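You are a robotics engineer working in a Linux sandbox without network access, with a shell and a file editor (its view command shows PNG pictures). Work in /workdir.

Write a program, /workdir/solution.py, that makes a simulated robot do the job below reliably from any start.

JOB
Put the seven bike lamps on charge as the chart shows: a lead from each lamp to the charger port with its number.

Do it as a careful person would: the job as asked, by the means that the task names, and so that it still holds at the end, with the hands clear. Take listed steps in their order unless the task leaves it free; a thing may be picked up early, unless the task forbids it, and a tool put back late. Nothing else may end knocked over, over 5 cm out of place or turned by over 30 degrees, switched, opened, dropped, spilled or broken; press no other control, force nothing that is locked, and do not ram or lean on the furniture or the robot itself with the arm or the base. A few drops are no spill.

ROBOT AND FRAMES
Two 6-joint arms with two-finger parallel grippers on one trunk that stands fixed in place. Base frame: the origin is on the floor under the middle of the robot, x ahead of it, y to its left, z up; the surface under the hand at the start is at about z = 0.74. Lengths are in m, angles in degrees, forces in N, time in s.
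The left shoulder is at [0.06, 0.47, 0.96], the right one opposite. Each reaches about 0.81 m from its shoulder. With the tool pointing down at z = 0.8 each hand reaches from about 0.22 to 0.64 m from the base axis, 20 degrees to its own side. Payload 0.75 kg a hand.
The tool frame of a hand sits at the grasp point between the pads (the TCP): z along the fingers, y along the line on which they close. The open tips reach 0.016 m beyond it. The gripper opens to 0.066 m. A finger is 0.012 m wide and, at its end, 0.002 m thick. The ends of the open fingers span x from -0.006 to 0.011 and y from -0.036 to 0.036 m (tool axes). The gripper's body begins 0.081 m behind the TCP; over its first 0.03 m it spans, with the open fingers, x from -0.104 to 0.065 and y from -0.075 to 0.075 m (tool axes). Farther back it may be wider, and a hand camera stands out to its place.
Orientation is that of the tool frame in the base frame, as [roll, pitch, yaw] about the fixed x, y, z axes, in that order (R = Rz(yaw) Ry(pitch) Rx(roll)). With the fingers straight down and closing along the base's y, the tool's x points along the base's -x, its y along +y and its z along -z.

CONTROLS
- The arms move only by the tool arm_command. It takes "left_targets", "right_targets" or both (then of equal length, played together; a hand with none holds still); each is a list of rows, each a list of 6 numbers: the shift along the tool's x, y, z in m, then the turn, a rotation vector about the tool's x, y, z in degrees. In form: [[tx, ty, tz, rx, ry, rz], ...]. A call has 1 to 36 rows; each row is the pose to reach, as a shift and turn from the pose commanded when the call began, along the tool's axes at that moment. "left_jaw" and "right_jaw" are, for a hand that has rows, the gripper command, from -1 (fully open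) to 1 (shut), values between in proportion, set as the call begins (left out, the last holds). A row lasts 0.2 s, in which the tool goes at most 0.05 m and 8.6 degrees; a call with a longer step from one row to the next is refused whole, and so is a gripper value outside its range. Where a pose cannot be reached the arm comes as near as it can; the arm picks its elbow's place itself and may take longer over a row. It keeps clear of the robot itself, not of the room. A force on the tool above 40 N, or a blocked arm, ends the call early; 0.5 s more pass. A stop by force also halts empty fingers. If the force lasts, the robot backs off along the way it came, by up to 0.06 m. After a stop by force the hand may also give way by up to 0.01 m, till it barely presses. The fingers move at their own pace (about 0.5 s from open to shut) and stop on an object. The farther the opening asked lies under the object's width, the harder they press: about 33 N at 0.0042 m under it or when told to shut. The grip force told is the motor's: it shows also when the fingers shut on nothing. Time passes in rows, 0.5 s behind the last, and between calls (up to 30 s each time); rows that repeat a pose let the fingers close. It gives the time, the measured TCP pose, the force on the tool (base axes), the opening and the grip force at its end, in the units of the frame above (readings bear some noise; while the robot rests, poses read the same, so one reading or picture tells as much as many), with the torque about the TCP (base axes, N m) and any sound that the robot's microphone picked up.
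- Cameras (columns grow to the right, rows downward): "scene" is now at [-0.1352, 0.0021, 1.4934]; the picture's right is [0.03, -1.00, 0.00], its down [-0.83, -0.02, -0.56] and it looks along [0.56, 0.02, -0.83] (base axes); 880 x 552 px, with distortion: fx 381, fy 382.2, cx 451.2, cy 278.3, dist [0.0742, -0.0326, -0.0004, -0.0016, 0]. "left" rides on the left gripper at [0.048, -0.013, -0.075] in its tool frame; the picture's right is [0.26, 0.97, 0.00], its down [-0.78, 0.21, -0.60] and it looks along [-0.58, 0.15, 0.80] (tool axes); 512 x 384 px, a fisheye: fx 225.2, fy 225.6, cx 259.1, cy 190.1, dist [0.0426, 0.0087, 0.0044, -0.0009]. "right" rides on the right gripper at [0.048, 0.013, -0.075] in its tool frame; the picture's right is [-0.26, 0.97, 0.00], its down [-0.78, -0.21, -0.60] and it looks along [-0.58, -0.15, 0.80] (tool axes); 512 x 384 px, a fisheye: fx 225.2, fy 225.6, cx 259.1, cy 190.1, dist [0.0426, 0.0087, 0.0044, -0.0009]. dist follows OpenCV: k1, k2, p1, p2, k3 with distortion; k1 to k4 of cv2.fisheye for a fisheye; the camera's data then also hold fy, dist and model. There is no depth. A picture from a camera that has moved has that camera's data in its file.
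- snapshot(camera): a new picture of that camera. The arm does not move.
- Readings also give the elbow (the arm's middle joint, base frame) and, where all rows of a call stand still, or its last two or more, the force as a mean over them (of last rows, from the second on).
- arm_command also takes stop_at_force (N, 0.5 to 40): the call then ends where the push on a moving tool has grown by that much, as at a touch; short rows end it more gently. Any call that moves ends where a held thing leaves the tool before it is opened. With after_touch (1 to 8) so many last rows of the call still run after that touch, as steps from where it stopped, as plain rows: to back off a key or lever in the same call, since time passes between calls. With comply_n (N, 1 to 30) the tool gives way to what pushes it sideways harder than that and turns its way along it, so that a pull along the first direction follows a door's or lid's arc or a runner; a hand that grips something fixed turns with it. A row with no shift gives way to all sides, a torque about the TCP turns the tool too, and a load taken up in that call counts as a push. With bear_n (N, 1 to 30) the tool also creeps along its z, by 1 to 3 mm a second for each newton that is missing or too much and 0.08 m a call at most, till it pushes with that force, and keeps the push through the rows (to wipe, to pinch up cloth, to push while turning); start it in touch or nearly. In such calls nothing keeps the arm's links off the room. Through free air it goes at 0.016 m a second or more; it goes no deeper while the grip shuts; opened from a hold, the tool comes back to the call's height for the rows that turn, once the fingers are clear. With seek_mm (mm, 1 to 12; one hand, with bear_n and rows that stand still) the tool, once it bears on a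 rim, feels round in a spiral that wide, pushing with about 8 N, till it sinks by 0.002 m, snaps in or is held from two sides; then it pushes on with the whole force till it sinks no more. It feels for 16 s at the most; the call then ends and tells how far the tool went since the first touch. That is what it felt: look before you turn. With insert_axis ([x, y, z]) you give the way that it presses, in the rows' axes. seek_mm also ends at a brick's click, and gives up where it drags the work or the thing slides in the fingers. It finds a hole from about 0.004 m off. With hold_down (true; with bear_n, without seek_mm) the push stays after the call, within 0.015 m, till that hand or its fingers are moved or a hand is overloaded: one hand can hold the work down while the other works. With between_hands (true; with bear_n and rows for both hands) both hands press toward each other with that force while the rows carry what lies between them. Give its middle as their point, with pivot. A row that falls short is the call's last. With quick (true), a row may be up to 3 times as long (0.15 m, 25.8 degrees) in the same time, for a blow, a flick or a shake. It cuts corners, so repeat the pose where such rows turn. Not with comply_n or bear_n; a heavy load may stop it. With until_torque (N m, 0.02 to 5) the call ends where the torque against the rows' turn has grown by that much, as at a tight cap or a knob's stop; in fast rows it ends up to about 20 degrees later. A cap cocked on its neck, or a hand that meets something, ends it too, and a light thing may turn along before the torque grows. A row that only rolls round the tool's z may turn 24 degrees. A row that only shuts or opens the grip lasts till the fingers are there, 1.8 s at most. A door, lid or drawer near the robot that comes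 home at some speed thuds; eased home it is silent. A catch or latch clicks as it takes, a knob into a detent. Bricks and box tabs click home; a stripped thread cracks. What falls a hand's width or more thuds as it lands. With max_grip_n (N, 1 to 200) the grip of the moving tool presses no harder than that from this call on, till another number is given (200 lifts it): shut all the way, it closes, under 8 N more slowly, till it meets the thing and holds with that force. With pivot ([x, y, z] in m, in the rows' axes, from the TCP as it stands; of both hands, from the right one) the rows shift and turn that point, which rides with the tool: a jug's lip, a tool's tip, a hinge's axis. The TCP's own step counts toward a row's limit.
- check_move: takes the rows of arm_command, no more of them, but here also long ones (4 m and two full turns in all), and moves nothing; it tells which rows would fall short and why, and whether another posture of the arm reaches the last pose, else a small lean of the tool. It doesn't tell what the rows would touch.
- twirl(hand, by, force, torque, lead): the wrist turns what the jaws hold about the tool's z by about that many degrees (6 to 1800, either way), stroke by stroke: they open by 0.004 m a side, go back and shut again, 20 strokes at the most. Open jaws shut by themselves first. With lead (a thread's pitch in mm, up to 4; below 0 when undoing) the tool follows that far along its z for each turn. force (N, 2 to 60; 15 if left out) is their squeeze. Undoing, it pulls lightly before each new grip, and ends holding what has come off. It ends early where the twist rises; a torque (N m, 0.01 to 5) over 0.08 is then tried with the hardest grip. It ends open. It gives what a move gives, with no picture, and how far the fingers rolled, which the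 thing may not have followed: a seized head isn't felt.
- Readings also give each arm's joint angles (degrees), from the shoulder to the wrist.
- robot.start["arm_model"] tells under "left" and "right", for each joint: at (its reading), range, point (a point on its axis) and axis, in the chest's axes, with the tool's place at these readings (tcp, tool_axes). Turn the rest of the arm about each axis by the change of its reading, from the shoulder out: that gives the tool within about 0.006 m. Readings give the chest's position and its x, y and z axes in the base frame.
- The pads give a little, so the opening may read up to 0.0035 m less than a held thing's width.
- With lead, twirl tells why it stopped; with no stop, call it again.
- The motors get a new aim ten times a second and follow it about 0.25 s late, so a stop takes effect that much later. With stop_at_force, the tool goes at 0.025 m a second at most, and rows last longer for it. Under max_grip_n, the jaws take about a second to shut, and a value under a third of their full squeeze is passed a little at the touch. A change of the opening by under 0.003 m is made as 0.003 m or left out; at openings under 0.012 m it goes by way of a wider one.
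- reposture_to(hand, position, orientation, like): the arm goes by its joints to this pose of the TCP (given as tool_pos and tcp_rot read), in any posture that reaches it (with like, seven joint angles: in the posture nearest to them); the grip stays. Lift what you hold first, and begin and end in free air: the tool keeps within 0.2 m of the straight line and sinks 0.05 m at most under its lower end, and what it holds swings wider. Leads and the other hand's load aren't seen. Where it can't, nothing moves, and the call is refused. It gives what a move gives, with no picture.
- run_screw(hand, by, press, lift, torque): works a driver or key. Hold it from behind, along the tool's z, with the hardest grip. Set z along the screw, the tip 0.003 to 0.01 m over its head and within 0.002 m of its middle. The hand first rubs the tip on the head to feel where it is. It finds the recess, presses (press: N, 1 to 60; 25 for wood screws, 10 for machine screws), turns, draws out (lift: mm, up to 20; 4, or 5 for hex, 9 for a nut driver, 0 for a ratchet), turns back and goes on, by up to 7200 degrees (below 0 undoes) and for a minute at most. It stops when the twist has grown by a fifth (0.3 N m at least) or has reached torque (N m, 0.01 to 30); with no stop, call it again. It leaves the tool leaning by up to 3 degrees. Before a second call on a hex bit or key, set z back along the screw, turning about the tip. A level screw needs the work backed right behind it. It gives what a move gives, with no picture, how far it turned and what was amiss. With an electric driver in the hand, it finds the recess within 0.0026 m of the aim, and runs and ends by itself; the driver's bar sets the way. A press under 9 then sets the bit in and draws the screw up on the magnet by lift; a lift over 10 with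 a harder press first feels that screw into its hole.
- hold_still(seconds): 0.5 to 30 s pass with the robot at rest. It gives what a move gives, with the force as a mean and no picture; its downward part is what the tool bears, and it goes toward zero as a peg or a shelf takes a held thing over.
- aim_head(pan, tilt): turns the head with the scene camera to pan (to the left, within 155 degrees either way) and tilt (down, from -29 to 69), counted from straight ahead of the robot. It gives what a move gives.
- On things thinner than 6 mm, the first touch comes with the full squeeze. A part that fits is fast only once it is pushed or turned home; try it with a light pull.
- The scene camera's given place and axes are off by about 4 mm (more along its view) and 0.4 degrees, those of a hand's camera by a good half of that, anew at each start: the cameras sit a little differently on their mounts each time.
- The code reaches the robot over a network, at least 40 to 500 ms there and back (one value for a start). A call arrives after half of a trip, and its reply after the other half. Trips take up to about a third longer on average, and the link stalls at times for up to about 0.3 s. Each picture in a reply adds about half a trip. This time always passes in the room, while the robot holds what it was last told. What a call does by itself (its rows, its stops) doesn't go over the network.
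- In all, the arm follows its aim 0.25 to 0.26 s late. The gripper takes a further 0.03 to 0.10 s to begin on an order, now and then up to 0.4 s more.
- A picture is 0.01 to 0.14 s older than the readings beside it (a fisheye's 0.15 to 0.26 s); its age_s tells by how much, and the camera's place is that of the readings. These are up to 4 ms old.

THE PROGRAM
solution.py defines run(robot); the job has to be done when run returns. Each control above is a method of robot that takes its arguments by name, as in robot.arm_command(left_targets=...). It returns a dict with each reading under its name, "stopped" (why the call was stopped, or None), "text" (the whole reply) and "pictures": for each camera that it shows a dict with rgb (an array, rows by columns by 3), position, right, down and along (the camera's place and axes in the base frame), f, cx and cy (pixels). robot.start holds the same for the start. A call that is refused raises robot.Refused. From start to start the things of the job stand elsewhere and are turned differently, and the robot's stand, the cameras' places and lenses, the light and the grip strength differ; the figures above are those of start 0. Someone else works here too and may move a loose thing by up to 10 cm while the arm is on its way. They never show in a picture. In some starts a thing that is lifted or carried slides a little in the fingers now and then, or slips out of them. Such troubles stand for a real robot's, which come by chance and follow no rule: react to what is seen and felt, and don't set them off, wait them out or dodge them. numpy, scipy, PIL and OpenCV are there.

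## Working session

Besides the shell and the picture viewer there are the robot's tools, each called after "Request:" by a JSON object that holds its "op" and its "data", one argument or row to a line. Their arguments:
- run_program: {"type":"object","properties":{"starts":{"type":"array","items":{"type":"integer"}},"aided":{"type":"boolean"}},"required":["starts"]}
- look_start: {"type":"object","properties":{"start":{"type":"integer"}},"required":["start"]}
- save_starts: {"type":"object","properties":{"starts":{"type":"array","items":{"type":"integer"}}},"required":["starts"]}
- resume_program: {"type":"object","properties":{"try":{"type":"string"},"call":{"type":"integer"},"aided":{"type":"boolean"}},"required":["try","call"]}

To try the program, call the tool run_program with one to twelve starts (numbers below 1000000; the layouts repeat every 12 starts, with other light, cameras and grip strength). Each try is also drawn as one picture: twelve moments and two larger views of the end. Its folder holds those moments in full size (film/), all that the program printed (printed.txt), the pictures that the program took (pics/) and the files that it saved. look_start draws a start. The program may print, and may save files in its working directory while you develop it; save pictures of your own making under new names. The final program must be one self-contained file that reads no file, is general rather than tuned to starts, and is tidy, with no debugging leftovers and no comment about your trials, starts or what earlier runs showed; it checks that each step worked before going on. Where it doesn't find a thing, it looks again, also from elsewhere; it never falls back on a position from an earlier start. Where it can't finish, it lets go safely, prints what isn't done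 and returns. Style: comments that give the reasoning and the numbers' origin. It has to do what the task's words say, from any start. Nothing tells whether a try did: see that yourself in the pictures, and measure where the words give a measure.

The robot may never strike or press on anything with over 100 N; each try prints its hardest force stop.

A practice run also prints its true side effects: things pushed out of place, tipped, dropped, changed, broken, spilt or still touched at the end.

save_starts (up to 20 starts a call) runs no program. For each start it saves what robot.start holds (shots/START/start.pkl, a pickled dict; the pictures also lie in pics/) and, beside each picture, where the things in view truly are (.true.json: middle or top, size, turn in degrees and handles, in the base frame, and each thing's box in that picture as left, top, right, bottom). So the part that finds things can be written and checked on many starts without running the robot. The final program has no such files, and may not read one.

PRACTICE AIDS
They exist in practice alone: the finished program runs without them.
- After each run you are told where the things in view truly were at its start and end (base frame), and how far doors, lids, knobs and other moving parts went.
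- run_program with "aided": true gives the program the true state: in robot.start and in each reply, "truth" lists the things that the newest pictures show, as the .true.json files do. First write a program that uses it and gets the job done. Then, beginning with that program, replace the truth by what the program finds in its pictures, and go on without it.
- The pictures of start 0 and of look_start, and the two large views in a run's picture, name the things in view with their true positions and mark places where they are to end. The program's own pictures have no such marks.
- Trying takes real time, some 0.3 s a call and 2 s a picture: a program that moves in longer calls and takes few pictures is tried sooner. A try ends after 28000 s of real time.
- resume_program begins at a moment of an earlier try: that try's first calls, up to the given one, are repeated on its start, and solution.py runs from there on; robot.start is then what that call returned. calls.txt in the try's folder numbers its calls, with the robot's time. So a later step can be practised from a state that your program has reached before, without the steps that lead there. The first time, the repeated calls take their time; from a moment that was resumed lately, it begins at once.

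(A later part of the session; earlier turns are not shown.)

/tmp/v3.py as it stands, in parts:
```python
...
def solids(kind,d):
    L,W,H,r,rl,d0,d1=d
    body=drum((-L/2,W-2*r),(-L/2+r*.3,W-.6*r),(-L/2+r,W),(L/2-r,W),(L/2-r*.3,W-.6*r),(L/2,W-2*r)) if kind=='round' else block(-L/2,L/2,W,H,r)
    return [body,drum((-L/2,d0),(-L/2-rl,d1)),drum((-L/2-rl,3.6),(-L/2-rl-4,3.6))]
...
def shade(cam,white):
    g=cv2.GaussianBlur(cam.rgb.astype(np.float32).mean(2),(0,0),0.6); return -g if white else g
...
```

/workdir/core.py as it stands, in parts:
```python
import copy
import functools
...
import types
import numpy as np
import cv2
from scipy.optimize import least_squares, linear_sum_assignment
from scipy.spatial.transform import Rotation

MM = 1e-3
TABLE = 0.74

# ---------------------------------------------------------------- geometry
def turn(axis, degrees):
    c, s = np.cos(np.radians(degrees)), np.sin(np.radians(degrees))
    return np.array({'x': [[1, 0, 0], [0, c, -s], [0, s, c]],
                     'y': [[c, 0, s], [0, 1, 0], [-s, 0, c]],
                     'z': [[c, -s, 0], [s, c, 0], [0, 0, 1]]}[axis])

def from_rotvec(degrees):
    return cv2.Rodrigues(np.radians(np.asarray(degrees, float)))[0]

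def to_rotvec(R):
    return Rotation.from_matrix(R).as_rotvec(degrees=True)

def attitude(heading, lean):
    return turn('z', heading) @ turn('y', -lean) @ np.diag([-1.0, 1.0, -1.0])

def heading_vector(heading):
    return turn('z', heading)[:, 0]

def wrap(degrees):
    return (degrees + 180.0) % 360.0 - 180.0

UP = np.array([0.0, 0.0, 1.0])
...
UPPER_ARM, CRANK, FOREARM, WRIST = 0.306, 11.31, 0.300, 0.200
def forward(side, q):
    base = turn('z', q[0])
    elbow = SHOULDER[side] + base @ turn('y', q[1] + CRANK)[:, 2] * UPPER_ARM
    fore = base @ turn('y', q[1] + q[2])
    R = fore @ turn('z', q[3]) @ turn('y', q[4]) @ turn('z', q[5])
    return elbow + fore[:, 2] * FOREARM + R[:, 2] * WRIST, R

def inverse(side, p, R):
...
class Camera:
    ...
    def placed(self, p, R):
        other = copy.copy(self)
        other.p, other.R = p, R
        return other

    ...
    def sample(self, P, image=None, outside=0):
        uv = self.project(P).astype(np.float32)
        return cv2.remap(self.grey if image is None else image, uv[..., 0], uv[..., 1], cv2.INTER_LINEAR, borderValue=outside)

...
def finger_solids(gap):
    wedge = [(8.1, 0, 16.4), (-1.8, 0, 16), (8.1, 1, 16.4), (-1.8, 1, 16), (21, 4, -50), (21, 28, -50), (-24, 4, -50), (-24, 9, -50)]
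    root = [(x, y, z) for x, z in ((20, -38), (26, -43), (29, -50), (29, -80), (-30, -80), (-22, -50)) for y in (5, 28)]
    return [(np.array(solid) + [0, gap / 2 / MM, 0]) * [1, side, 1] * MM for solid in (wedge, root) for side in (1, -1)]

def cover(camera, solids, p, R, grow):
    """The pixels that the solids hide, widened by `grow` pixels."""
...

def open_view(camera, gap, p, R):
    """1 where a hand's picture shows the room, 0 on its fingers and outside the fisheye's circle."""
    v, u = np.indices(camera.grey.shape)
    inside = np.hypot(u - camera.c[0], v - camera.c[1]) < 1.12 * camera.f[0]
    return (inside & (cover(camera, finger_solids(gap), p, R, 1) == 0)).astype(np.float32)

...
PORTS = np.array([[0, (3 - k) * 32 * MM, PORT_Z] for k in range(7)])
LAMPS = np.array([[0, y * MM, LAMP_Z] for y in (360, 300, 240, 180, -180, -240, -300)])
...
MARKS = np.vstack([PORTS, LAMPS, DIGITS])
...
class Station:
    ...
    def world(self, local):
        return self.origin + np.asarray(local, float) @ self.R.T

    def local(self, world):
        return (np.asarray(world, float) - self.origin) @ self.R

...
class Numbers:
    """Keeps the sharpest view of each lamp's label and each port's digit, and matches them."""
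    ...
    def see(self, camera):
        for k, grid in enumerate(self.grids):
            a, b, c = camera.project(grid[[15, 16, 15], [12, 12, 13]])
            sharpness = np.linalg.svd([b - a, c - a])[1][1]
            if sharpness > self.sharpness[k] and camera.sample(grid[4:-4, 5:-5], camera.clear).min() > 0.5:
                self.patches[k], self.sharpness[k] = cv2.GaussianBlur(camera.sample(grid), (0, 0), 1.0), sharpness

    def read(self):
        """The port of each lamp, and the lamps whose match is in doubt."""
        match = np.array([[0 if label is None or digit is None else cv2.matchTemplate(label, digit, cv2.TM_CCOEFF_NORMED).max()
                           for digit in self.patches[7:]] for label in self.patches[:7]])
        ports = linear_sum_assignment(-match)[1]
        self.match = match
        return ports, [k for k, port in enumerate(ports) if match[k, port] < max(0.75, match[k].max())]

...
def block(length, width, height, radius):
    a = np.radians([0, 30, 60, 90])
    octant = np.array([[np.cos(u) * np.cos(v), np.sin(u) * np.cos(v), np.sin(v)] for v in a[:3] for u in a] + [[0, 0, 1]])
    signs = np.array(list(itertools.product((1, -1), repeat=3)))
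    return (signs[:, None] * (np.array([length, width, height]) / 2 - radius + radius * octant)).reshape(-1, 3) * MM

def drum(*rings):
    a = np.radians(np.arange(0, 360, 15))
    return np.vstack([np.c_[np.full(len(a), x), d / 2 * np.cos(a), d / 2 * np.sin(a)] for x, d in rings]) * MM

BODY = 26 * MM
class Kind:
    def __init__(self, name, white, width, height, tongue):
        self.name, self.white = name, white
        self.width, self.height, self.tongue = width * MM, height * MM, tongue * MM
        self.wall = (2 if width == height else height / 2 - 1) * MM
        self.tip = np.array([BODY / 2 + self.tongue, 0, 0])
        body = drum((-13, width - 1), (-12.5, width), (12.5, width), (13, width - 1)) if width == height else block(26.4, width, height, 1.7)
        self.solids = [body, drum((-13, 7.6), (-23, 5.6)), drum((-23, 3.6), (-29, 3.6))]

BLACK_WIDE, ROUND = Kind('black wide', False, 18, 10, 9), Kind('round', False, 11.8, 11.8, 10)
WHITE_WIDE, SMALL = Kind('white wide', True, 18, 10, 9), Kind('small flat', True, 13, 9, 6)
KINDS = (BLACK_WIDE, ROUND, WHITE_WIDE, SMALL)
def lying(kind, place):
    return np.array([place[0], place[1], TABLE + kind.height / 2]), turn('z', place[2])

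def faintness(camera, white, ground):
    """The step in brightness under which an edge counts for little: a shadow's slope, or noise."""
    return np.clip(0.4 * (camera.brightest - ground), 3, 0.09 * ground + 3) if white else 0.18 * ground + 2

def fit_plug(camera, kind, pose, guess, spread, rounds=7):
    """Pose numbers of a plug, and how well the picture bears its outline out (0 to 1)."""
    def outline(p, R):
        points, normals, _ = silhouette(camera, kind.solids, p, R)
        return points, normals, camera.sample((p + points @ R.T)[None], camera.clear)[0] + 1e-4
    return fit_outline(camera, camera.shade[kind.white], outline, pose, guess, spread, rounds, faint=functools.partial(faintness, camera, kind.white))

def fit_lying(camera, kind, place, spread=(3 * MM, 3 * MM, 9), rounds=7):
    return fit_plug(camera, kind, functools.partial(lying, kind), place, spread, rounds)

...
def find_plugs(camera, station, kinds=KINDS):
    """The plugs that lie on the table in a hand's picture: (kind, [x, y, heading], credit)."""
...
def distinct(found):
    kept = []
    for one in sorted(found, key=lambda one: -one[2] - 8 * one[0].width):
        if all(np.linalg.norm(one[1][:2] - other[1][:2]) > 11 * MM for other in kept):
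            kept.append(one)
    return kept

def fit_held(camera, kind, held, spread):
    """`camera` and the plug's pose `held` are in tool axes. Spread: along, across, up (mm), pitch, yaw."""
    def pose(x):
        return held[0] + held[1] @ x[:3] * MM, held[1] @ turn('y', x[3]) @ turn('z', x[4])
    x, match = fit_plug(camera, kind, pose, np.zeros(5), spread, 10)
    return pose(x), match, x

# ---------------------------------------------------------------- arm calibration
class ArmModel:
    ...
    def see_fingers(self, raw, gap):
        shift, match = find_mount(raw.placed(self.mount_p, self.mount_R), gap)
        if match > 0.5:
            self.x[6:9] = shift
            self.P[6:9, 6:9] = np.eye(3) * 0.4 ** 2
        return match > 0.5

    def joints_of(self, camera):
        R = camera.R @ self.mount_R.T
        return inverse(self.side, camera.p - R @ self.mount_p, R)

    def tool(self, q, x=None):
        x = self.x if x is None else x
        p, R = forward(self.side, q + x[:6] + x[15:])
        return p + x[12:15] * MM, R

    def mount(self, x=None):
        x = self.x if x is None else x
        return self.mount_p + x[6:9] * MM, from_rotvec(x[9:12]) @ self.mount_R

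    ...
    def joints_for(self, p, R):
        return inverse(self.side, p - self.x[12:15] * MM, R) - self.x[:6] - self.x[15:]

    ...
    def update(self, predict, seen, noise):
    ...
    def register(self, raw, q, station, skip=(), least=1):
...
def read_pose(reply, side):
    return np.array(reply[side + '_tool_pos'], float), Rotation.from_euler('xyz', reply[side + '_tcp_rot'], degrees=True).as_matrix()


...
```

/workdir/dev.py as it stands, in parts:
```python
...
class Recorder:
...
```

```bash
cd /workdir && cat > src/6_hand.py <<'E'
# ---------------------------------------------------------------- one arm
HEEL, TOE = np.array([8.1, 0, 16.3]) * MM, np.array([-1.8, 0, 16.0]) * MM
OPEN = 0.066

class Hand:
    GIVE = np.array([0.55, 0.2, 0.22, 0.65, 0.45, 4.0])

    def __init__(self, robot, side):
        self.robot, self.side, self.sign = robot, side, 1 if side == 'left' else -1
        self.model = ArmModel(side, robot.start)
        self.reply = robot.start
        self.aim = read_pose(robot.start, side)
        self.sag = np.array([0, -0.3, 0, 0, 0, 0.0])
        self.drag = np.array([0.13, 0.7, 0.4, 0.25, 0.3, 0.25])
        self.way = np.zeros(6)
        self.parked = False

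    def joints(self):
        return inverse(self.side, *read_pose(self.reply, self.side))

    def pose(self):
        return self.model.tool(self.joints())

    def gap(self):
        return self.reply[self.side + '_finger_gap']

    def strain(self, p, R):
        """0 for an easy pose, growing toward a stretched arm or a straight wrist; infinite out of reach."""
        q = self.model.joints_for(p, R)
        elbow, heading = q[2] - CRANK, np.degrees(np.arctan2(-R[0, 1], R[1, 1]))
        if not (20 < elbow < 150 and q[1] < 76 and 14 < q[4] < 100 and abs(q[3]) < 100 and abs(q[5]) < 168 and abs(q[0] - heading - q[5]) < 120):
            return np.inf
        return (max(50 - elbow, 0) / 14) ** 2 + (max(30 - q[4], 0) / 8) ** 2

    def yield_to(self, force, point):
        """How far (m) the joints' give moves `point` (tool axes) under `force` (N, base axes)."""
        q = self.joints()
        def at(q):
            p, R = forward(self.side, q)
            return p + R @ point
        J = np.stack([(at(q + d) - at(q)) / 0.01 for d in np.eye(6) * 0.01], 1)
        return J @ (self.GIVE * np.degrees(J.T @ force))

    def send(self, aims, gap=None, **options):
        """Command poses as the motors read them; overlong steps and calls are split."""
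        if gap is not None:
            options[self.side + '_jaw'] = float(1 - 2 * gap / OPEN)
        aims, before = list(between([self.aim] + list(aims), 0.048, 8.2)), self.joints()
        for first in range(0, len(aims), 36):
            p0, R0 = self.aim
            rows = [np.r_[R0.T @ (p - p0), to_rotvec(R0.T @ R)].tolist() for p, R in aims[first:first + 36]]
            self.reply = self.robot.arm_command(**{self.side + '_targets': rows}, **options)
            self.aim = aims[first + len(rows) - 1]
            if self.reply['stopped']:
                log('STOP', self.side, self.reply['stopped'])  #DEV
                self.aim = read_pose(self.reply, self.side)
                break
        self.parked = False
        self.model.moved(0.98 * np.exp(-np.abs(self.joints() - before).max() / 25))
        return self.reply

    def move(self, *poses, step=0.035, free=True, **options):
        """Go through true poses, aiming past each by what the joints' friction and sag will hold back."""
        q = self.joints()
        lag, way, aims = inverse(self.side, *self.aim) - q, np.zeros(6), []
        for p, R in between([self.pose(), *poses], step, 6.5):
            goal = self.model.joints_for(p, R)
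            moves = np.abs(goal - q) > 0.03
            way = np.where(moves, np.sign(goal - q), way)
            lag = np.where(moves, self.sag + way * self.drag, lag)
            q = np.where(moves, goal, q)
            aims.append(forward(self.side, q + lag))
        self.send(aims + aims[-1:], **options)
        self.way = way
        if free and not self.reply['stopped']:
            miss = np.clip(q - self.joints(), -0.6, 0.6) * (way != 0)
            self.sag += 0.4 * miss
            self.drag = np.maximum(self.drag + 0.15 * miss * way, 0.05)
        return not self.reply['stopped']

    def creep(self, shift):
        """A slow, straight step that keeps the joints' lag as it is."""
        p, R = self.aim
        self.send(between([(p, R), (p + shift, R)], 1.2 * MM, 1))

    def grip(self, gap):
        self.send([self.aim] * 3, gap=gap)

    def recover_aim(self):
        """After a call that moved the aim by itself: in free air the aim lies a known lag from the reading."""
        self.aim = forward(self.side, self.joints() + self.sag + self.way * self.drag)

    def park(self):
        if not self.parked:
            p, R = self.pose()
            self.move((np.r_[p[:2], max(p[2], TABLE + 0.12)], R), (np.array([0.32, self.sign * 0.38, TABLE + 0.19]), attitude(0, 0)), step=0.045)
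            self.parked = True

    def look(self, station, skip=(), least=1):
        """A picture, placed by the arm's model after that has learnt from the station's marks in it."""
        raw = Camera(self.robot.snapshot(camera=self.side)['pictures'][self.side])
        q = self.model.joints_of(raw)
        raw.clear = open_view(raw.placed(*self.model.mount()), self.gap())
        self.marks = self.model.register(raw, q, station, skip, least)
        return self.model.camera(raw, q)

E
python - <<'E'
s=open('/workdir/src/1_geometry.py').read()
s=s.replace("def heading_vector",'''def between(poses, step, degrees):
    """Poses along the straight legs through `poses` (the first left out), no farther apart than given."""
    for (pa, Ra), (pb, Rb) in zip(poses, poses[1:]):
        swing = to_rotvec(Ra.T @ Rb)
        n = int(max(1, np.ceil(np.linalg.norm(pb - pa) / step), np.ceil(np.linalg.norm(swing) / degrees)))
        for i in range(1, n + 1):
            yield pa + (pb - pa) * i / n, Ra @ from_rotvec(swing * i / n)

def heading_vector''')
s=s.replace("MM = 1e-3","import sys; sys.path.insert(0, '/workdir'); import dev; log = dev.log  #DEV\nMM = 1e-3")
open('/workdir/src/1_geometry.py','w').write(s)
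s=open('/workdir/src/2_outlines.py').read()
s=s.replace("def open_view(camera, gap, p, R):","def open_view(camera, gap):").replace("finger_solids(gap), p, R, 1)","finger_solids(gap), np.zeros(3), np.eye(3), 1)")
open('/workdir/src/2_outlines.py','w').write(s)
s=open('/workdir/src/4_plugs.py').read()
s=s.replace("        self.solids = [","        self.nose = block(2 * tongue, width * 0.67, 4.5, 0.5) + [BODY / 2, 0, 0]\n        self.solids = [")
s=s.replace("    return pose(x), match, x\n","    log('   held', kind.name, 'match %.2f' % match, x)  #DEV\n    return pose(x), match\n")
s+='''def clutter(camera):
    """1 on the pixels that are blacker or whiter than the table round them: cables and plugs."""
    level, weight = -camera.shade[True], camera.clear + 1e-6
    filled = np.where(camera.clear > 0.5, level, cv2.blur(level * weight, (61, 61)) / cv2.blur(weight, (61, 61)))
    ground = cv2.medianBlur(filled.clip(0, 255).astype(np.uint8), 61).astype(np.float32)
    ridge = cv2.morphologyEx(filled, cv2.MORPH_TOPHAT, np.ones((15, 15)))
    white = np.minimum(ridge, level - ground) > 1.2 * faintness(camera, True, ground) + 2
    return ((level < 0.55 * ground) | white).astype(np.float32) * camera.clear

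'''
open('/workdir/src/4_plugs.py','w').write(s)
s=open('/workdir/dev.py').read()
s+='''
import numpy as np
np.set_printoptions(precision=1,suppress=True,linewidth=220)
REC=[None]; LOG=[None]
def log(*a):
    if LOG[0] is None: return
    r=REC[0]; print('%4d'%(r.n if r else 0),*a,file=LOG[0],flush=True)
def begin(robot,**k):
    LOG[0]=open('log.txt','w'); REC[0]=Recorder(robot,**k); return REC[0]
'''
open('/workdir/dev.py','w').write(s)
E
cat > src/7_track.py <<'E'
# ---------------------------------------------------------------- which plug is which
class Plug:
    def __init__(self, kind, place):
        self.kind, self.place = kind, place
        self.partner = self.socket = None
        self.dragged = False

def apart(a, b):
    """How far a plug has moved between two places; a turn counts by what it moves its ends."""
    return np.linalg.norm(a[:2] - b[:2]) + 0.02 * np.radians(abs(wrap(a[2] - b[2])))

def doubt(credit):
    return 25 * max(0.78 - credit, 0)

def pair_up(found):
    """The leads as they were laid out, each with its two plugs side by side: [(wide, lamp end)], and whether all are sure."""
    leads, sure = [], True
    for wide, end, count in ((BLACK_WIDE, ROUND, 4), (WHITE_WIDE, SMALL, 3)):
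        wides, ends = (sorted((one for one in found if one[0] is kind), key=lambda one: -one[2])[:count + 2] for kind in (wide, end))
        cost = np.array([[apart(a[1], b[1]) / 0.015 + doubt(a[2]) + doubt(b[2]) for b in ends] for a in wides]).reshape(len(wides), len(ends))
        pairs = sorted(zip(*linear_sum_assignment(cost.clip(max=25))), key=lambda pair: cost[pair])[:count]
        sure &= len(pairs) == count and all(cost[pair] < 7 for pair in pairs)
        for i, j in pairs:
            a, b = Plug(*wides[i][:2]), Plug(*ends[j][:2])
            a.partner, b.partner = b, a
            leads.append((a, b))
    return leads, sure

def in_view(camera, plug):
    p, R = lying(plug.kind, plug.place)
    ends = p + np.outer([-0.03, 0, 0.025], R[:, 0])
    return np.linalg.norm((p - camera.p)[:2]) < 0.8 * (camera.p[2] - TABLE) and camera.sample(ends[None], camera.clear).min() > 0.5

def identify(plugs, found, cameras):
    """The likeliest match of the plugs on the table to those seen: {plug: (place, credit)}."""
    matched = {}
    for kind in KINDS:
        mine, seen = [plug for plug in plugs if plug.kind is kind], [one for one in found if one[0] is kind]
        cost = np.full((len(mine), len(seen) + len(mine)), 1e3)
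        for i, plug in enumerate(mine):
            for j, (_, place, credit) in enumerate(seen):
                d = apart(plug.place, place)
                moved = 1 + 1.2 * np.log1p(d / 0.01) + d / 0.1 if plug.dragged else 2 * np.log1p(d / 0.004) + d / 0.05
                cost[i, j] = moved + doubt(credit) - np.clip(50 * (credit - 0.62), 0, 10)
            cost[i, len(seen) + i] = 9 if any(in_view(camera, plug) for camera in cameras) else 1.5
        matched.update({mine[i]: seen[j][1:] for i, j in zip(*linear_sum_assignment(cost)) if j < len(seen)})
    return matched

def plan(leads, lamps):
    """The next lead and its lamp; `lamps` holds (white, y of the lamp, y of its port) by lamp number."""
    def cost(lead, lamp, others):
        _, lamp_y, port_y = lamps[lamp]
        wide_y, end_y = (plug.place[1] for plug in lead)
        def count(ys, margin):
            return sum((1 + (plug.kind.white == lead[0].kind.white)) * np.clip(min(plug.place[1] - min(ys), max(ys) - plug.place[1]) / margin + 0.5, 0, 1)
                       for other in others for plug in other)
        return 0.5 * count((lamp_y, port_y), 0.04) + 0.4 * count((lamp_y, port_y, wide_y, end_y), 0.04) \
            + 6 * min(abs(wide_y - port_y), abs(end_y - lamp_y), 0.15) + abs(wide_y - port_y) + abs(end_y - lamp_y)

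    @functools.cache
    def best(leads, left):
        return min(((cost(lead, lamp, leads - {lead}) + best(leads - {lead}, left - {lamp})[0], lead, lamp)
                    for lead in leads for lamp in left if lamps[lamp][0] == lead[0].kind.white), key=lambda way: way[0], default=(0, None, None))
    return best(frozenset(leads), frozenset(lamps))[1:]

E
cat > src/8_job.py <<'E'
# ---------------------------------------------------------------- the job
class GiveUp(Exception):
    pass

Grip = collections.namedtuple('Grip', 'toe opening lean backward')

def grip_pose(p, heading, grip):
    """The tool's pose with the fingers' heels level with the underside of a plug whose middle is over `p`."""
    R = attitude(wrap(heading + 180 * grip.backward), grip.lean)
    toe = p + heading_vector(heading) * grip.toe
    return np.r_[(toe - R @ TOE)[:2], p[2] - (R @ HEEL)[2]], R

def on_table(place):
    return np.array([place[0], place[1], TABLE])

class Job:
    def __init__(self, robot):
        self.robot = robot
        self.hands = left, right = Hand(robot, 'left'), Hand(robot, 'right')
        self.leads, self.ports = [], None
        X, Y = np.meshgrid(np.arange(0.2, 0.6, 2 * MM), np.arange(-0.5, 0.55, 2 * MM), indexing='ij')
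        self.floor, self.busy = np.stack([X, Y, np.full_like(X, TABLE + 2 * MM)], -1), np.full(X.shape, 0.08, np.float32)

    # ---- looking
    def plugs(self):
        return [plug for lead in self.leads for plug in lead]

    def seated(self):
        return [plug for plug in self.plugs() if plug.socket is not None]

    def seat(self, socket):
        """The pose of a plug's middle when it is home."""
        return self.station.world(MARKS[socket] - [BODY / 2 + 0.5 * MM, 0, 0]), self.station.R

    def use(self, hand):
        for other in self.hands:
            if other is not hand:
                other.park()
        return hand

    def look(self, hand, skip=(), least=1):
        return hand.look(self.station, [plug.socket for plug in self.seated()] + list(skip), least)

    def find_station(self):
        for hand in self.hands:
            hand.park()
        for tilt in (None, 48, 62):
            if tilt:
                self.robot.aim_head(pan=0, tilt=tilt)
            self.station, score = find_station(Camera(self.robot.snapshot(camera='scene')['pictures']['scene']))
            log('station', self.station.origin * 1000, self.station.heading, score)  #DEV
            if score > 2.5:
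                self.numbers = Numbers(self.station)
                return
        raise GiveUp('the charger and the lamps were not found')

    def calibrate(self, hand):
        """Learn this arm's errors from close views of the charger's and the lamps' marks."""
        self.use(hand)
        hand.model.see_fingers(Camera(self.robot.start['pictures'][hand.side]), self.robot.start[hand.side + '_finger_gap'])
        views = [(-0.05, 0.11, 0.115, -10, 40), (-0.055, 0.02, 0.085, -10, 42), (-0.03, 0.25, 0.13, 0, 12), (-0.07, 0.07, 0.12, -15, 38)]
        marks = 0
        for number, (x, y, z, heading, lean) in enumerate(views + views):
            hand.move((self.station.world([x, hand.sign * y, z]), attitude(self.station.heading + hand.sign * heading, lean)), gap=OPEN)
            self.numbers.see(self.look(hand, least=2 if marks else 9))
            marks += len(hand.marks)
            log('calibrate', hand.side, len(hand.marks))  #DEV
            if number >= 2 and marks >= 28:
                return
        raise GiveUp(f'the {hand.side} hand could not make out the charger')

    def look_down(self, x, y, height=0.19):
        """A picture with the table's point (x, y) in the band that the fingers leave open, and the plugs in it."""
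        def views(hand):
            for lean, aside in itertools.product((0, 6, 12, 18), np.arange(0, 0.3, 0.03)):
                R = attitude(-15 * hand.sign, lean)
                eye = np.array([x - (height + 0.075) * np.tan(np.radians(6.5 + lean)), y + hand.sign * aside, TABLE + height + 0.075])
                pose = eye - R @ hand.model.mount_p, R
                yield hand.strain(*pose) + lean / 10 + aside / 0.04 + 2.5 * hand.parked, hand, pose
        _, hand, pose = min((view for hand in self.hands for view in views(hand)), key=lambda view: view[0])
        self.use(hand).move(pose, gap=OPEN)
        camera = self.look(hand)
        self.numbers.see(camera)
        near = np.linalg.norm((self.floor - camera.p)[..., :2], axis=-1) < height + 0.075
        self.busy = np.where(near & (camera.sample(self.floor, camera.clear) > 0.99), camera.sample(self.floor, clutter(camera)), self.busy)
        free = copy.copy(camera)
        for plug in self.seated():
            free.clear = free.clear * (1 - cover(camera, plug.kind.solids[:1], *self.seat(plug.socket), 1))
        found = find_plugs(free, self.station)
        log('view', hand.side, '%.3f %.3f' % (x, y), len(hand.marks), ' '.join('%s(%.0f,%.0f,%.0f)%.2f' % (k.name[0] + k.name[-1], p[0] * 1e3, p[1] * 1e3, p[2], c) for k, p, c in found if c > 0.6))  #DEV
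        return free, found

    def sweep(self):
        """Viewpoints that between them show all of the table in front of the station."""
        x, y = self.station.origin[:2]
        return [(x - back, y + side * aside, height) for back, height, asides in ((0.15, 0.19, (0.07, 0.21, 0.35)), (0.07, 0.13, (0.05, 0.15, 0.25, 0.35)), (0.24, 0.19, (0.1, 0.3)))
                for side in (1, -1) for aside in asides]

    def survey(self):
        found = []
        for hand, asides in zip(self.hands[::-1], ((-0.29, -0.19, -0.06), (0.33, 0.21, 0.07))):
            self.calibrate(hand)
            for aside in asides:
                found += self.look_down(*self.station.world([-0.085, aside, 0])[:2])[1]
        for view in self.sweep():
            if pair_up(distinct(found))[1]:
                break
            found += self.look_down(*view)[1]
        self.leads = pair_up(distinct(found))[0]
        for height in (0.15, 0.19):
            for lamp in self.numbers.read()[1]:
                self.look_down(*self.station.world(LAMPS[lamp] - [0.06, 0, 0])[:2], height)
        self.ports, doubtful = self.numbers.read()
        log('ports', self.ports + 1, 'leads', [(a.kind.name, a.place[:2] * 1000, b.place[:2] * 1000) for a, b in self.leads])  #DEV
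        if doubtful:
            raise GiveUp("the lamps' numbers could not be read")

    def locate(self, plug):
        """Find a plug afresh, with all those of its kind that it could be taken for."""
        loose = [other for other in self.plugs() if other.socket is None]
        wanted = [other for other in loose if other.kind is plug.kind and np.linalg.norm(other.place[:2] - plug.place[:2]) < 0.17]
        x, y = plug.place[:2]
        x = min(x, self.station.origin[0] - 0.06)
        views = [(x, y, 0.19), (x - 0.07, y, 0.19), (x, y + 0.09, 0.14), (x, y - 0.09, 0.14)]
        views += sorted(self.sweep(), key=lambda view: np.hypot(view[0] - x, view[1] - y))
        found, cameras = [], []
        for number, view in enumerate(views):
            camera, more = self.look_down(*view)
            found, cameras = distinct(found + more), cameras + [camera]
            matched = identify(loose, found, cameras)
            credits = {other: matched[other][1] if other in matched else 0 for other in wanted}
            if min(credits.values()) > (0.68 if number < 1 else 0.6) or (number >= 3 and credits[plug] > 0.55):
                break
        for other, (place, credit) in matched.items():
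            if credit > 0.68 or other in wanted:
                if apart(place, other.place) > 0.006: log('   moved', other.kind.name, other.place * [1e3, 1e3, 1], place * [1e3, 1e3, 1])  #DEV
                other.place, other.dragged = place, False
        return plug in matched

    # ---- taking hold
    def blocked(self, p, R, opening):
        """Whether the gripper, coming down to this pose, would meet the station or a plug that is in it."""
        corners = [np.vstack([a, (a[:, None] + a[None]).reshape(-1, 3) / 2]) for a in finger_solids(opening)]
        body = np.array(list(itertools.product((-0.104, 0, 0.065), (-0.075, 0, 0.075), [-0.078])))
        x, y, z = self.station.local(p + np.vstack(corners + [body]) @ R.T).T
        hit = (x > -3 * MM) & (z < 0.072)
        for plug in self.seated():
            hit |= (x > -0.042) & (np.abs(y - MARKS[plug.socket, 1]) < 0.011) & (z < MARKS[plug.socket, 2] + 0.008)
        return hit.any()

    def holding(self, socket, lean):
        """About the tool's pose when it holds a plug home in this socket."""
        p, _ = self.seat(socket)
        return grip_pose(p - 5 * MM * UP, self.station.heading, Grip(7 * MM, 0, lean, False))

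    def hand_for(self, socket):
        return min(self.hands, key=lambda hand: min(hand.strain(*self.holding(socket, lean)) for lean in (14, 20, 26)))

    def lean_for(self, hand, kind, place, socket):
        """The cost and the lean of the best grip that serves both to take a plug from `place` and to put it in."""
        def cost(lean):
            opening = kind.width + 9 * MM
            p, R = grip_pose(on_table(place), place[2], Grip(5 * MM, opening, lean, False))
            total = ((lean - 16) / 9) ** 2 + 0.6 * hand.strain(p, R) + hand.strain(*self.holding(socket, lean))
            return total if np.isinf(total) or not self.blocked(p, R, opening) else np.inf
        return min((cost(lean), lean) for lean in range(12, 29, 2))

    def hover(self, hand, plug, grip):
        """Look at a plug from just over it. Gives the picture, or None if the plug is no longer there."""
        p, R = grip_pose(on_table(plug.place), plug.place[2], grip)
        back = R[:, 0] * [1, 1, 0]
        self.use(hand).move((p + 0.085 * UP + 0.025 * back, R), (p + 0.03 * UP + 0.004 * back, R), gap=plug.kind.width + 14 * MM)
        camera = self.look(hand)
        place, match = max((fit_lying(camera, plug.kind, plug.place, (s * MM, s * MM, 2 * s), 9) for s in (1.5, 3.5)), key=lambda fit: fit[1])
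        log('hover', hand.side, plug.kind.name, grip, 'match %.2f' % match, (place - plug.place) * [1e3, 1e3, 1], 'at', place * [1e3, 1e3, 1], hand.marks)  #DEV
        if match > 0.5:
            plug.place = place
            return camera
        self.rise(hand)

    def clearest(self, camera, plug, grips):
        """Of `grips` (best first) the one whose fingers come down clear of cables, and how much is still in their way."""
        p, R = lying(plug.kind, plug.place)
        others = clutter(camera) * (1 - cover(camera, plug.kind.solids + [plug.kind.nose, drum((-29, 5), (-42, 9))], p, R, 3))
        def in_the_way(grip):
            along = grip.toe + np.arange(-1, 15) * MM * (1 if grip.backward else -1)
            across = np.arange(2 * MM, grip.opening / 2 + 3.5 * MM, MM)
            spots = np.array(list(itertools.product(along, np.r_[across, -across], (2 * MM, 6 * MM)))) - [0, 0, plug.kind.height / 2]
            if self.blocked(*grip_pose(on_table(plug.place), plug.place[2], grip), grip.opening):
                return np.inf
            return camera.sample((p + spots @ R.T)[None], others).sum() / 2
        amounts = np.array([in_the_way(grip) for grip in grips])
        best = np.argmin(np.maximum(amounts, 3) + 0.4 * np.arange(len(grips)))
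        log('   clear', amounts, grips[best])  #DEV
        return grips[best], amounts[best]

    def take(self, hand, plug, grip):
        """Grip a plug and lift it. Gives its pose in tool axes, or None."""
        kind = plug.kind
        p, R = grip_pose(on_table(plug.place), plug.place[2], grip)
        hand.move((p + 0.014 * UP, R), gap=grip.opening, step=0.01)
        hand.move((p - 3 * MM * UP, R), step=0.005, free=False)
        hand.grip(0.0)
        at, axes = hand.pose()
        log('take', 'off', R.T @ (at - p) * 1000, 'dz %.1f' % ((at - p)[2] * 1000), 'gap %.1f' % (hand.gap() * 1000))  #DEV
        on_body = abs(grip.toe - (5 * MM if not grip.backward else -5 * MM)) < 12 * MM
        if not (abs(hand.gap() - (kind.width - 1.2 * MM)) < 1.6 * MM if on_body else 1.5 * MM < hand.gap() < kind.width + MM):
            hand.grip(grip.opening)
            self.rise(hand)
            return None
        height = (at + axes @ HEEL)[2] - TABLE
        middle, facing = lying(kind, plug.place)
        held = axes.T @ (middle - at + UP * (height if height < 2 * MM else 0)) * [1, 0, 1]
        lean = np.degrees(np.arctan2(axes[2, 0], axes[2, 2])) % 360 - 180
        self.lifted = [(p + 0.012 * UP - 0.02 * facing[:, 0], R), (p + 0.085 * UP - 0.025 * facing[:, 0], R)]
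        plug.partner.dragged = plug.dragged = True
        return held, attitude(180 * 0, lean).T @ turn('z', 180 * grip.backward)

    def rise(self, hand):
        p, R = hand.pose()
        hand.move((np.r_[p[:2], max(p[2], TABLE + 0.10)], R))

    def free_spot(self, hand, plug, grip, socket):
        """A clear place that `hand` can lay the plug at and from which it can best be put into `socket`."""
        busy = self.busy.copy()
        for other in self.plugs():
            if other is not plug and other.socket is None:
                busy[np.linalg.norm(self.floor[..., :2] - other.place[:2], axis=-1) < 0.02] = 1
        busy[np.linalg.norm(self.floor[..., :2] - plug.place[:2], axis=-1) < 0.025] *= 0.4
        crowd = cv2.blur(busy, (17, 23)) + cv2.blur(busy, (31, 41))
        taker, anchor = self.hand_for(socket), plug.partner.place
        spots = []
        for i, j in itertools.product(range(50, 131, 8), range(30, 500, 8)):
            x, y = self.floor[i, j, :2]
            cost = 25 * crowd[i, j] + 8 * np.hypot(x - plug.place[0], y - plug.place[1]) + 60 * max(np.hypot(x - anchor[0], y - anchor[1]) - 0.28, 0)
            spots.append((cost + 60 * max(x - self.station.origin[0] + 0.08, 0), np.array([x, y, self.station.heading])))
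        best = np.inf, plug.place
        for cost, place in sorted(spots, key=lambda spot: spot[0]):
            if cost >= best[0]:
                break
            cost += 0.5 * hand.strain(*grip_pose(on_table(place), place[2], grip))
            for swing in (0, 30, -30):
                if cost < best[0]:
                    cost += 0.6 * self.lean_for(taker, plug.kind, place + [0.01, 0, swing], socket)[0]
            if cost < best[0]:
                best = cost, place
        log('spot', best[0], best[1] * [1e3, 1e3, 1])  #DEV
        return best[1]

    def lay_down(self, hand, plug, grip, socket, way=()):
        place = self.free_spot(hand, plug, grip, socket)
        p, R = grip_pose(on_table(place), place[2], grip)
        hand.move(*way, (p + 0.085 * UP, R), (p + 0.015 * UP, R), step=0.025)
        hand.move((p + MM * UP, R), step=0.006, free=False)
        hand.grip(plug.kind.width + 10 * MM)
        self.rise(hand)
        plug.place, plug.dragged = place, True

    def shift(self, plug, socket):
        """Move a plug that is out of its hand's reach, hemmed in or under a cable to a better place."""
        kind, options = plug.kind, []
        for hand, lean, backward in itertools.product(self.hands, (10, 18, 26, 34), (False, True)):
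            for toe in (5 * MM, -14 * MM):
                grip = Grip(toe - 10 * MM * backward, kind.width + 9 * MM, lean, backward)
                p, R = grip_pose(on_table(plug.place), plug.place[2], grip)
                if not self.blocked(p, R, grip.opening):
                    options.append((hand.strain(p, R) + ((lean - 22) / 12) ** 2 + 3 * backward + 2 * (toe < 0), hand, grip))
        cost, hand, grip = min(options, key=lambda option: option[0], default=(np.inf, None, None))
        if np.isinf(cost):
            raise GiveUp(f'a {kind.name} plug lies out of reach')
        camera = self.hover(hand, plug, grip)
        if camera is not None:
            grips = [grip._replace(toe=(toe - 10 * grip.backward) * MM, opening=kind.width + more * MM) for toe in (5, 11, -1, 16, -14, -24) for more in (14, 9, 5)]
            grip = self.clearest(camera, plug, grips)[0]
            if self.take(hand, plug, grip) is not None:
                self.lay_down(hand, plug, grip, socket, self.lifted)

    # ---- plugging in
    def sight(self, hand, plug, held, socket):
        """Where the plug sits in the fingers now, or None if it has left them."""
        camera = self.look(hand, skip=[socket] if self.miss(hand, plug, held, socket)[0] < 0.016 else []).placed(*hand.model.mount())
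        if hand.gap() < plug.kind.width - 4 * MM:
            return None
        fit = fit_held(camera, plug.kind, held, [1.2, 0.3, 0.5, 2.5, 0.7])
        for spread in ([3, 0.3, 1.5, 7, 1], [6, 0.3, 3, 15, 1]):
            if fit[1] < 0.68:
                fit = max(fit, fit_held(camera, plug.kind, held, spread), key=lambda fit: fit[1])
        return fit[0] if fit[1] > 0.45 else None

    def miss(self, hand, plug, held, socket):
        """From the plug's tip to the socket's mouth, in the station's axes."""
        p, R = hand.pose()
        return MARKS[socket] - self.station.local(p + R @ (held[0] + held[1] @ plug.kind.tip))

    def facing(self, plug, held, socket, back, up=0.0):
        """The tool's pose with the plug square to the station, its tip `back` from the socket."""
        R = self.station.R @ held[1].T
        return self.station.world(MARKS[socket] + [-back, 0, up]) - R @ (held[0] + held[1] @ plug.kind.tip), R

    def close_in(self, hand, plug, held, socket, stops):
        for back, gain in stops:
            miss = self.miss(hand, plug, held, socket)
            hand.creep(self.station.R @ np.r_[miss[0] - back, gain * miss[1:]])
            log('   creep', back, self.miss(hand, plug, held, socket) * 1000)  #DEV

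    def insert(self, hand, plug, held, socket):
        """Carry the held plug to its socket and push it home. Gives whether it went in."""
        high = 0.095 - MARKS[socket, 2]
        hand.move(*self.lifted, self.facing(plug, held, socket, 0.055, high), self.facing(plug, held, socket, 0.045, 0.012), self.facing(plug, held, socket, 0.026), step=0.025)
        for attempt in range(6):
            held = self.sight(hand, plug, held, socket)
            if held is None or np.isinf(hand.strain(*self.facing(plug, held, socket, 0))):
                return False
            log('standoff', attempt, self.miss(hand, plug, held, socket) * 1000, hand.marks)  #DEV
            hand.move(self.facing(plug, held, socket, 0.017), step=0.003)
            self.close_in(hand, plug, held, socket, ((0.011, 0.8), (0.007, 0.6), (0.0035, 0.5)))
            held = self.sight(hand, plug, held, socket)
            if held is None:
                return False
            miss = self.miss(hand, plug, held, socket)
            log('near', miss * 1000, hand.marks)  #DEV
            if np.abs(miss[1:]).max() < 1.5 * MM:
                self.close_in(hand, plug, held, socket, ((-0.002, 0.6),))
                self.sight(hand, plug, held, socket); log('touch', self.miss(hand, plug, held, socket) * 1000, hand.marks)  #DEV
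                if self.push(hand, plug, held, socket):
                    return True
            hand.move(self.facing(plug, held, socket, 0.036, 0.004), step=0.01, free=False)
            hand.recover_aim()
            hand.move(self.facing(plug, held, socket, 0.026), step=0.004)
        return False

    def push(self, hand, plug, held, socket):
        give = hand.yield_to(self.station.inward, held[0] + held[1] @ plug.kind.tip)
        for force, options in ((12, {'seek_mm': 3}), (20, {}), (30, {})):
            t0 = hand.reply['time']  #DEV
            axis = hand.model.tool(inverse(hand.side, *hand.aim))[1].T @ give / np.linalg.norm(give)
            reply = hand.send([hand.aim] * (3 if options else 15), bear_n=force, insert_axis=axis.tolist(), **options)
            depth = -self.miss(hand, plug, held, socket)[0]
            log('push', force, 'snap' if 'snap' in reply['text'] else 'NO', self.miss(hand, plug, held, socket) * 1000, reply.get('the %s tool went since the first touch' % hand.side), reply[hand.side + '_wrist_force'], '%.1fs' % (reply['time'] - t0))  #DEV
            if not reply['stopped']:
                hand.aim = hand.aim[0] + 4 * give, hand.aim[1]
            if 'snap' in reply['text']:
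                return True
            if depth < 3 * MM:
                return False
        return depth > plug.kind.tongue - 2 * MM

    def home(self, camera, plug, socket):
        """How far the plug stands out from its seat, or None if the picture shows no plug there."""
        p, R = self.seat(socket)
        x, match = fit_plug(camera, plug.kind, lambda x: (p + R @ x * MM, R), [0, 0, 0], [2.5, 1, 0.5], 9)
        log('home', socket, 'match %.2f' % match, x)  #DEV
        return -x[0] * MM if match > 0.5 else None

    def connect(self, plug, socket):
        kind, hand = plug.kind, self.hand_for(socket)
        for attempt in range(10):
            log('== connect', kind.name, 'socket', socket, 'attempt', attempt, 't', max(h.reply['time'] for h in self.hands))  #DEV
            if not self.locate(plug):
                raise GiveUp(f'a {kind.name} plug was not found again')
            cost, lean = self.lean_for(hand, kind, plug.place, socket)
            log('lean', cost, lean)  #DEV
            if cost > 12:
                self.shift(plug, socket)
                continue
            toe = 8 * MM - 0.025 * np.tan(np.radians(max(19 - lean, 0)))
            grips = [Grip(toe - back * MM, kind.width + more * MM, lean, False) for back in (0, 3, 6) for more in (14, 9, 5)]
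            camera = self.hover(hand, plug, grips[0])
            if camera is None:
                continue
            grip, in_the_way = self.clearest(camera, plug, grips)
            if in_the_way > 15 and (attempt % 3 < 2 or np.isinf(in_the_way)):
                self.shift(plug, socket)
                continue
            held = self.take(hand, plug, grip)
            if held is None:
                continue
            if not self.insert(hand, plug, held, socket):
                plug.place = np.r_[self.station.world(MARKS[socket] - [0.06, 0, 0])[:2], self.station.heading]
                p, R = hand.pose()
                self.lay_down(hand, plug, grip, socket, [(p - 0.03 * self.station.inward + 0.01 * UP, R)])
                continue
            hand.grip(kind.width + 7 * MM)
            p, R = hand.pose()
            hand.move((p + 0.02 * UP - 0.002 * self.station.inward, R), (p + 0.045 * UP, R), step=0.012)
            plug.place = np.r_[self.seat(socket)[0][:2], self.station.heading]
            out = self.home(self.look(hand, skip=[socket]), plug, socket)
            if out is not None:
                plug.socket = socket
                return
        raise GiveUp(f'a {kind.name} plug would not go in')

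    def work(self):
        self.find_station()
        self.survey()
        lamps = {lamp: (lamp >= 4, self.seat(7 + lamp)[0][1], self.seat(port)[0][1]) for lamp, port in enumerate(self.ports)}
        waiting = list(self.leads)
        while True:
            lead, lamp = plan(waiting, lamps)
            if lead is None:
                break
            ends = list(zip(lead, (self.ports[lamp], 7 + lamp)))
            for plug, socket in sorted(ends, key=lambda end: np.linalg.norm(end[0].place[:2] - self.seat(end[1])[0][:2])):
                self.connect(plug, socket)
            waiting.remove(lead)
            del lamps[lamp]

def run(robot):
    robot = dev.begin(robot)  #DEV
    job = Job(robot)
    try:
        job.work()
    except GiveUp as reason:
        print('Not done:', reason)
    print('seated', len(job.seated()))  #DEV
    for hand in job.hands:
        hand.park()
    robot.snapshot(camera='scene')  #DEV
E
sed -i 's/^import copy/import collections\nimport copy/' src/1_geometry.py
cat > build.sh <<'E'
cd /workdir; cat src/[0-9]*.py > core.py; cp core.py solution.py
E
sh build.sh; python - <<'E'
import sys; sys.path.insert(0,'/workdir')
from core import *
import time
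# lean formula and planner check
for ln in (0,12,25):
    a=attitude(30,ln); print(np.degrees(np.arctan2(a[2,0],a[2,2]))%360-180,end=' ')
leads=[]
for y,w in ((.33,0),(.22,1),(.13,0),(.02,0),(-.08,1),(-.17,0),(-.27,1)):
    leads.append((Plug(WHITE_WIDE if w else BLACK_WIDE,np.array([.43,y+.01,0])),Plug(SMALL if w else ROUND,np.array([.43,y-.03,0]))))
ports=[1,0,3,2,5,6,4]; lamps={k:(k>=4,LAMPS[k,1]+.01,PORTS[p,1]+.01) for k,p in enumerate(ports)}
t=time.time()
while leads:
    l,k=plan(leads,lamps); print('\n',l[0].kind.name,round(l[0].place[1],2),'->',ports[k]+1,round(time.time()-t,1),end=''); leads.remove(l); del lamps[k]
E
```

```text
0.0 12.0 25.0 
 white wide -0.07 -> 7 0.5
 black wide 0.14 -> 3 0.7
 white wide 0.23 -> 6 0.7
 black wide 0.34 -> 1 0.7
 black wide 0.03 -> 4 0.7
 black wide -0.16 -> 2 0.7
 white wide -0.26 -> 5 0.7
```

```bash
cd /workdir && ls runs && wc -l src/*.py
```

```text
002_start0
003_start0
004_start13
004_start14
004_start15
004_start21
005_start13
005_start21
006_start10
006_start14
007_start14
008_start14
009_start12
009_start13
009_start14
009_start15
009_start16
009_start17
010_start24
010_start25
010_start26
010_start27
010_start28
010_start29
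010_start30
010_start31
011_start24
011_start26
  126 src/1_geometry.py
   90 src/2_outlines.py
   90 src/3_station.py
  149 src/4_plugs.py
  115 src/5_model.py
  106 src/6_hand.py
   65 src/7_track.py
  418 src/8_job.py
 1159 total
```

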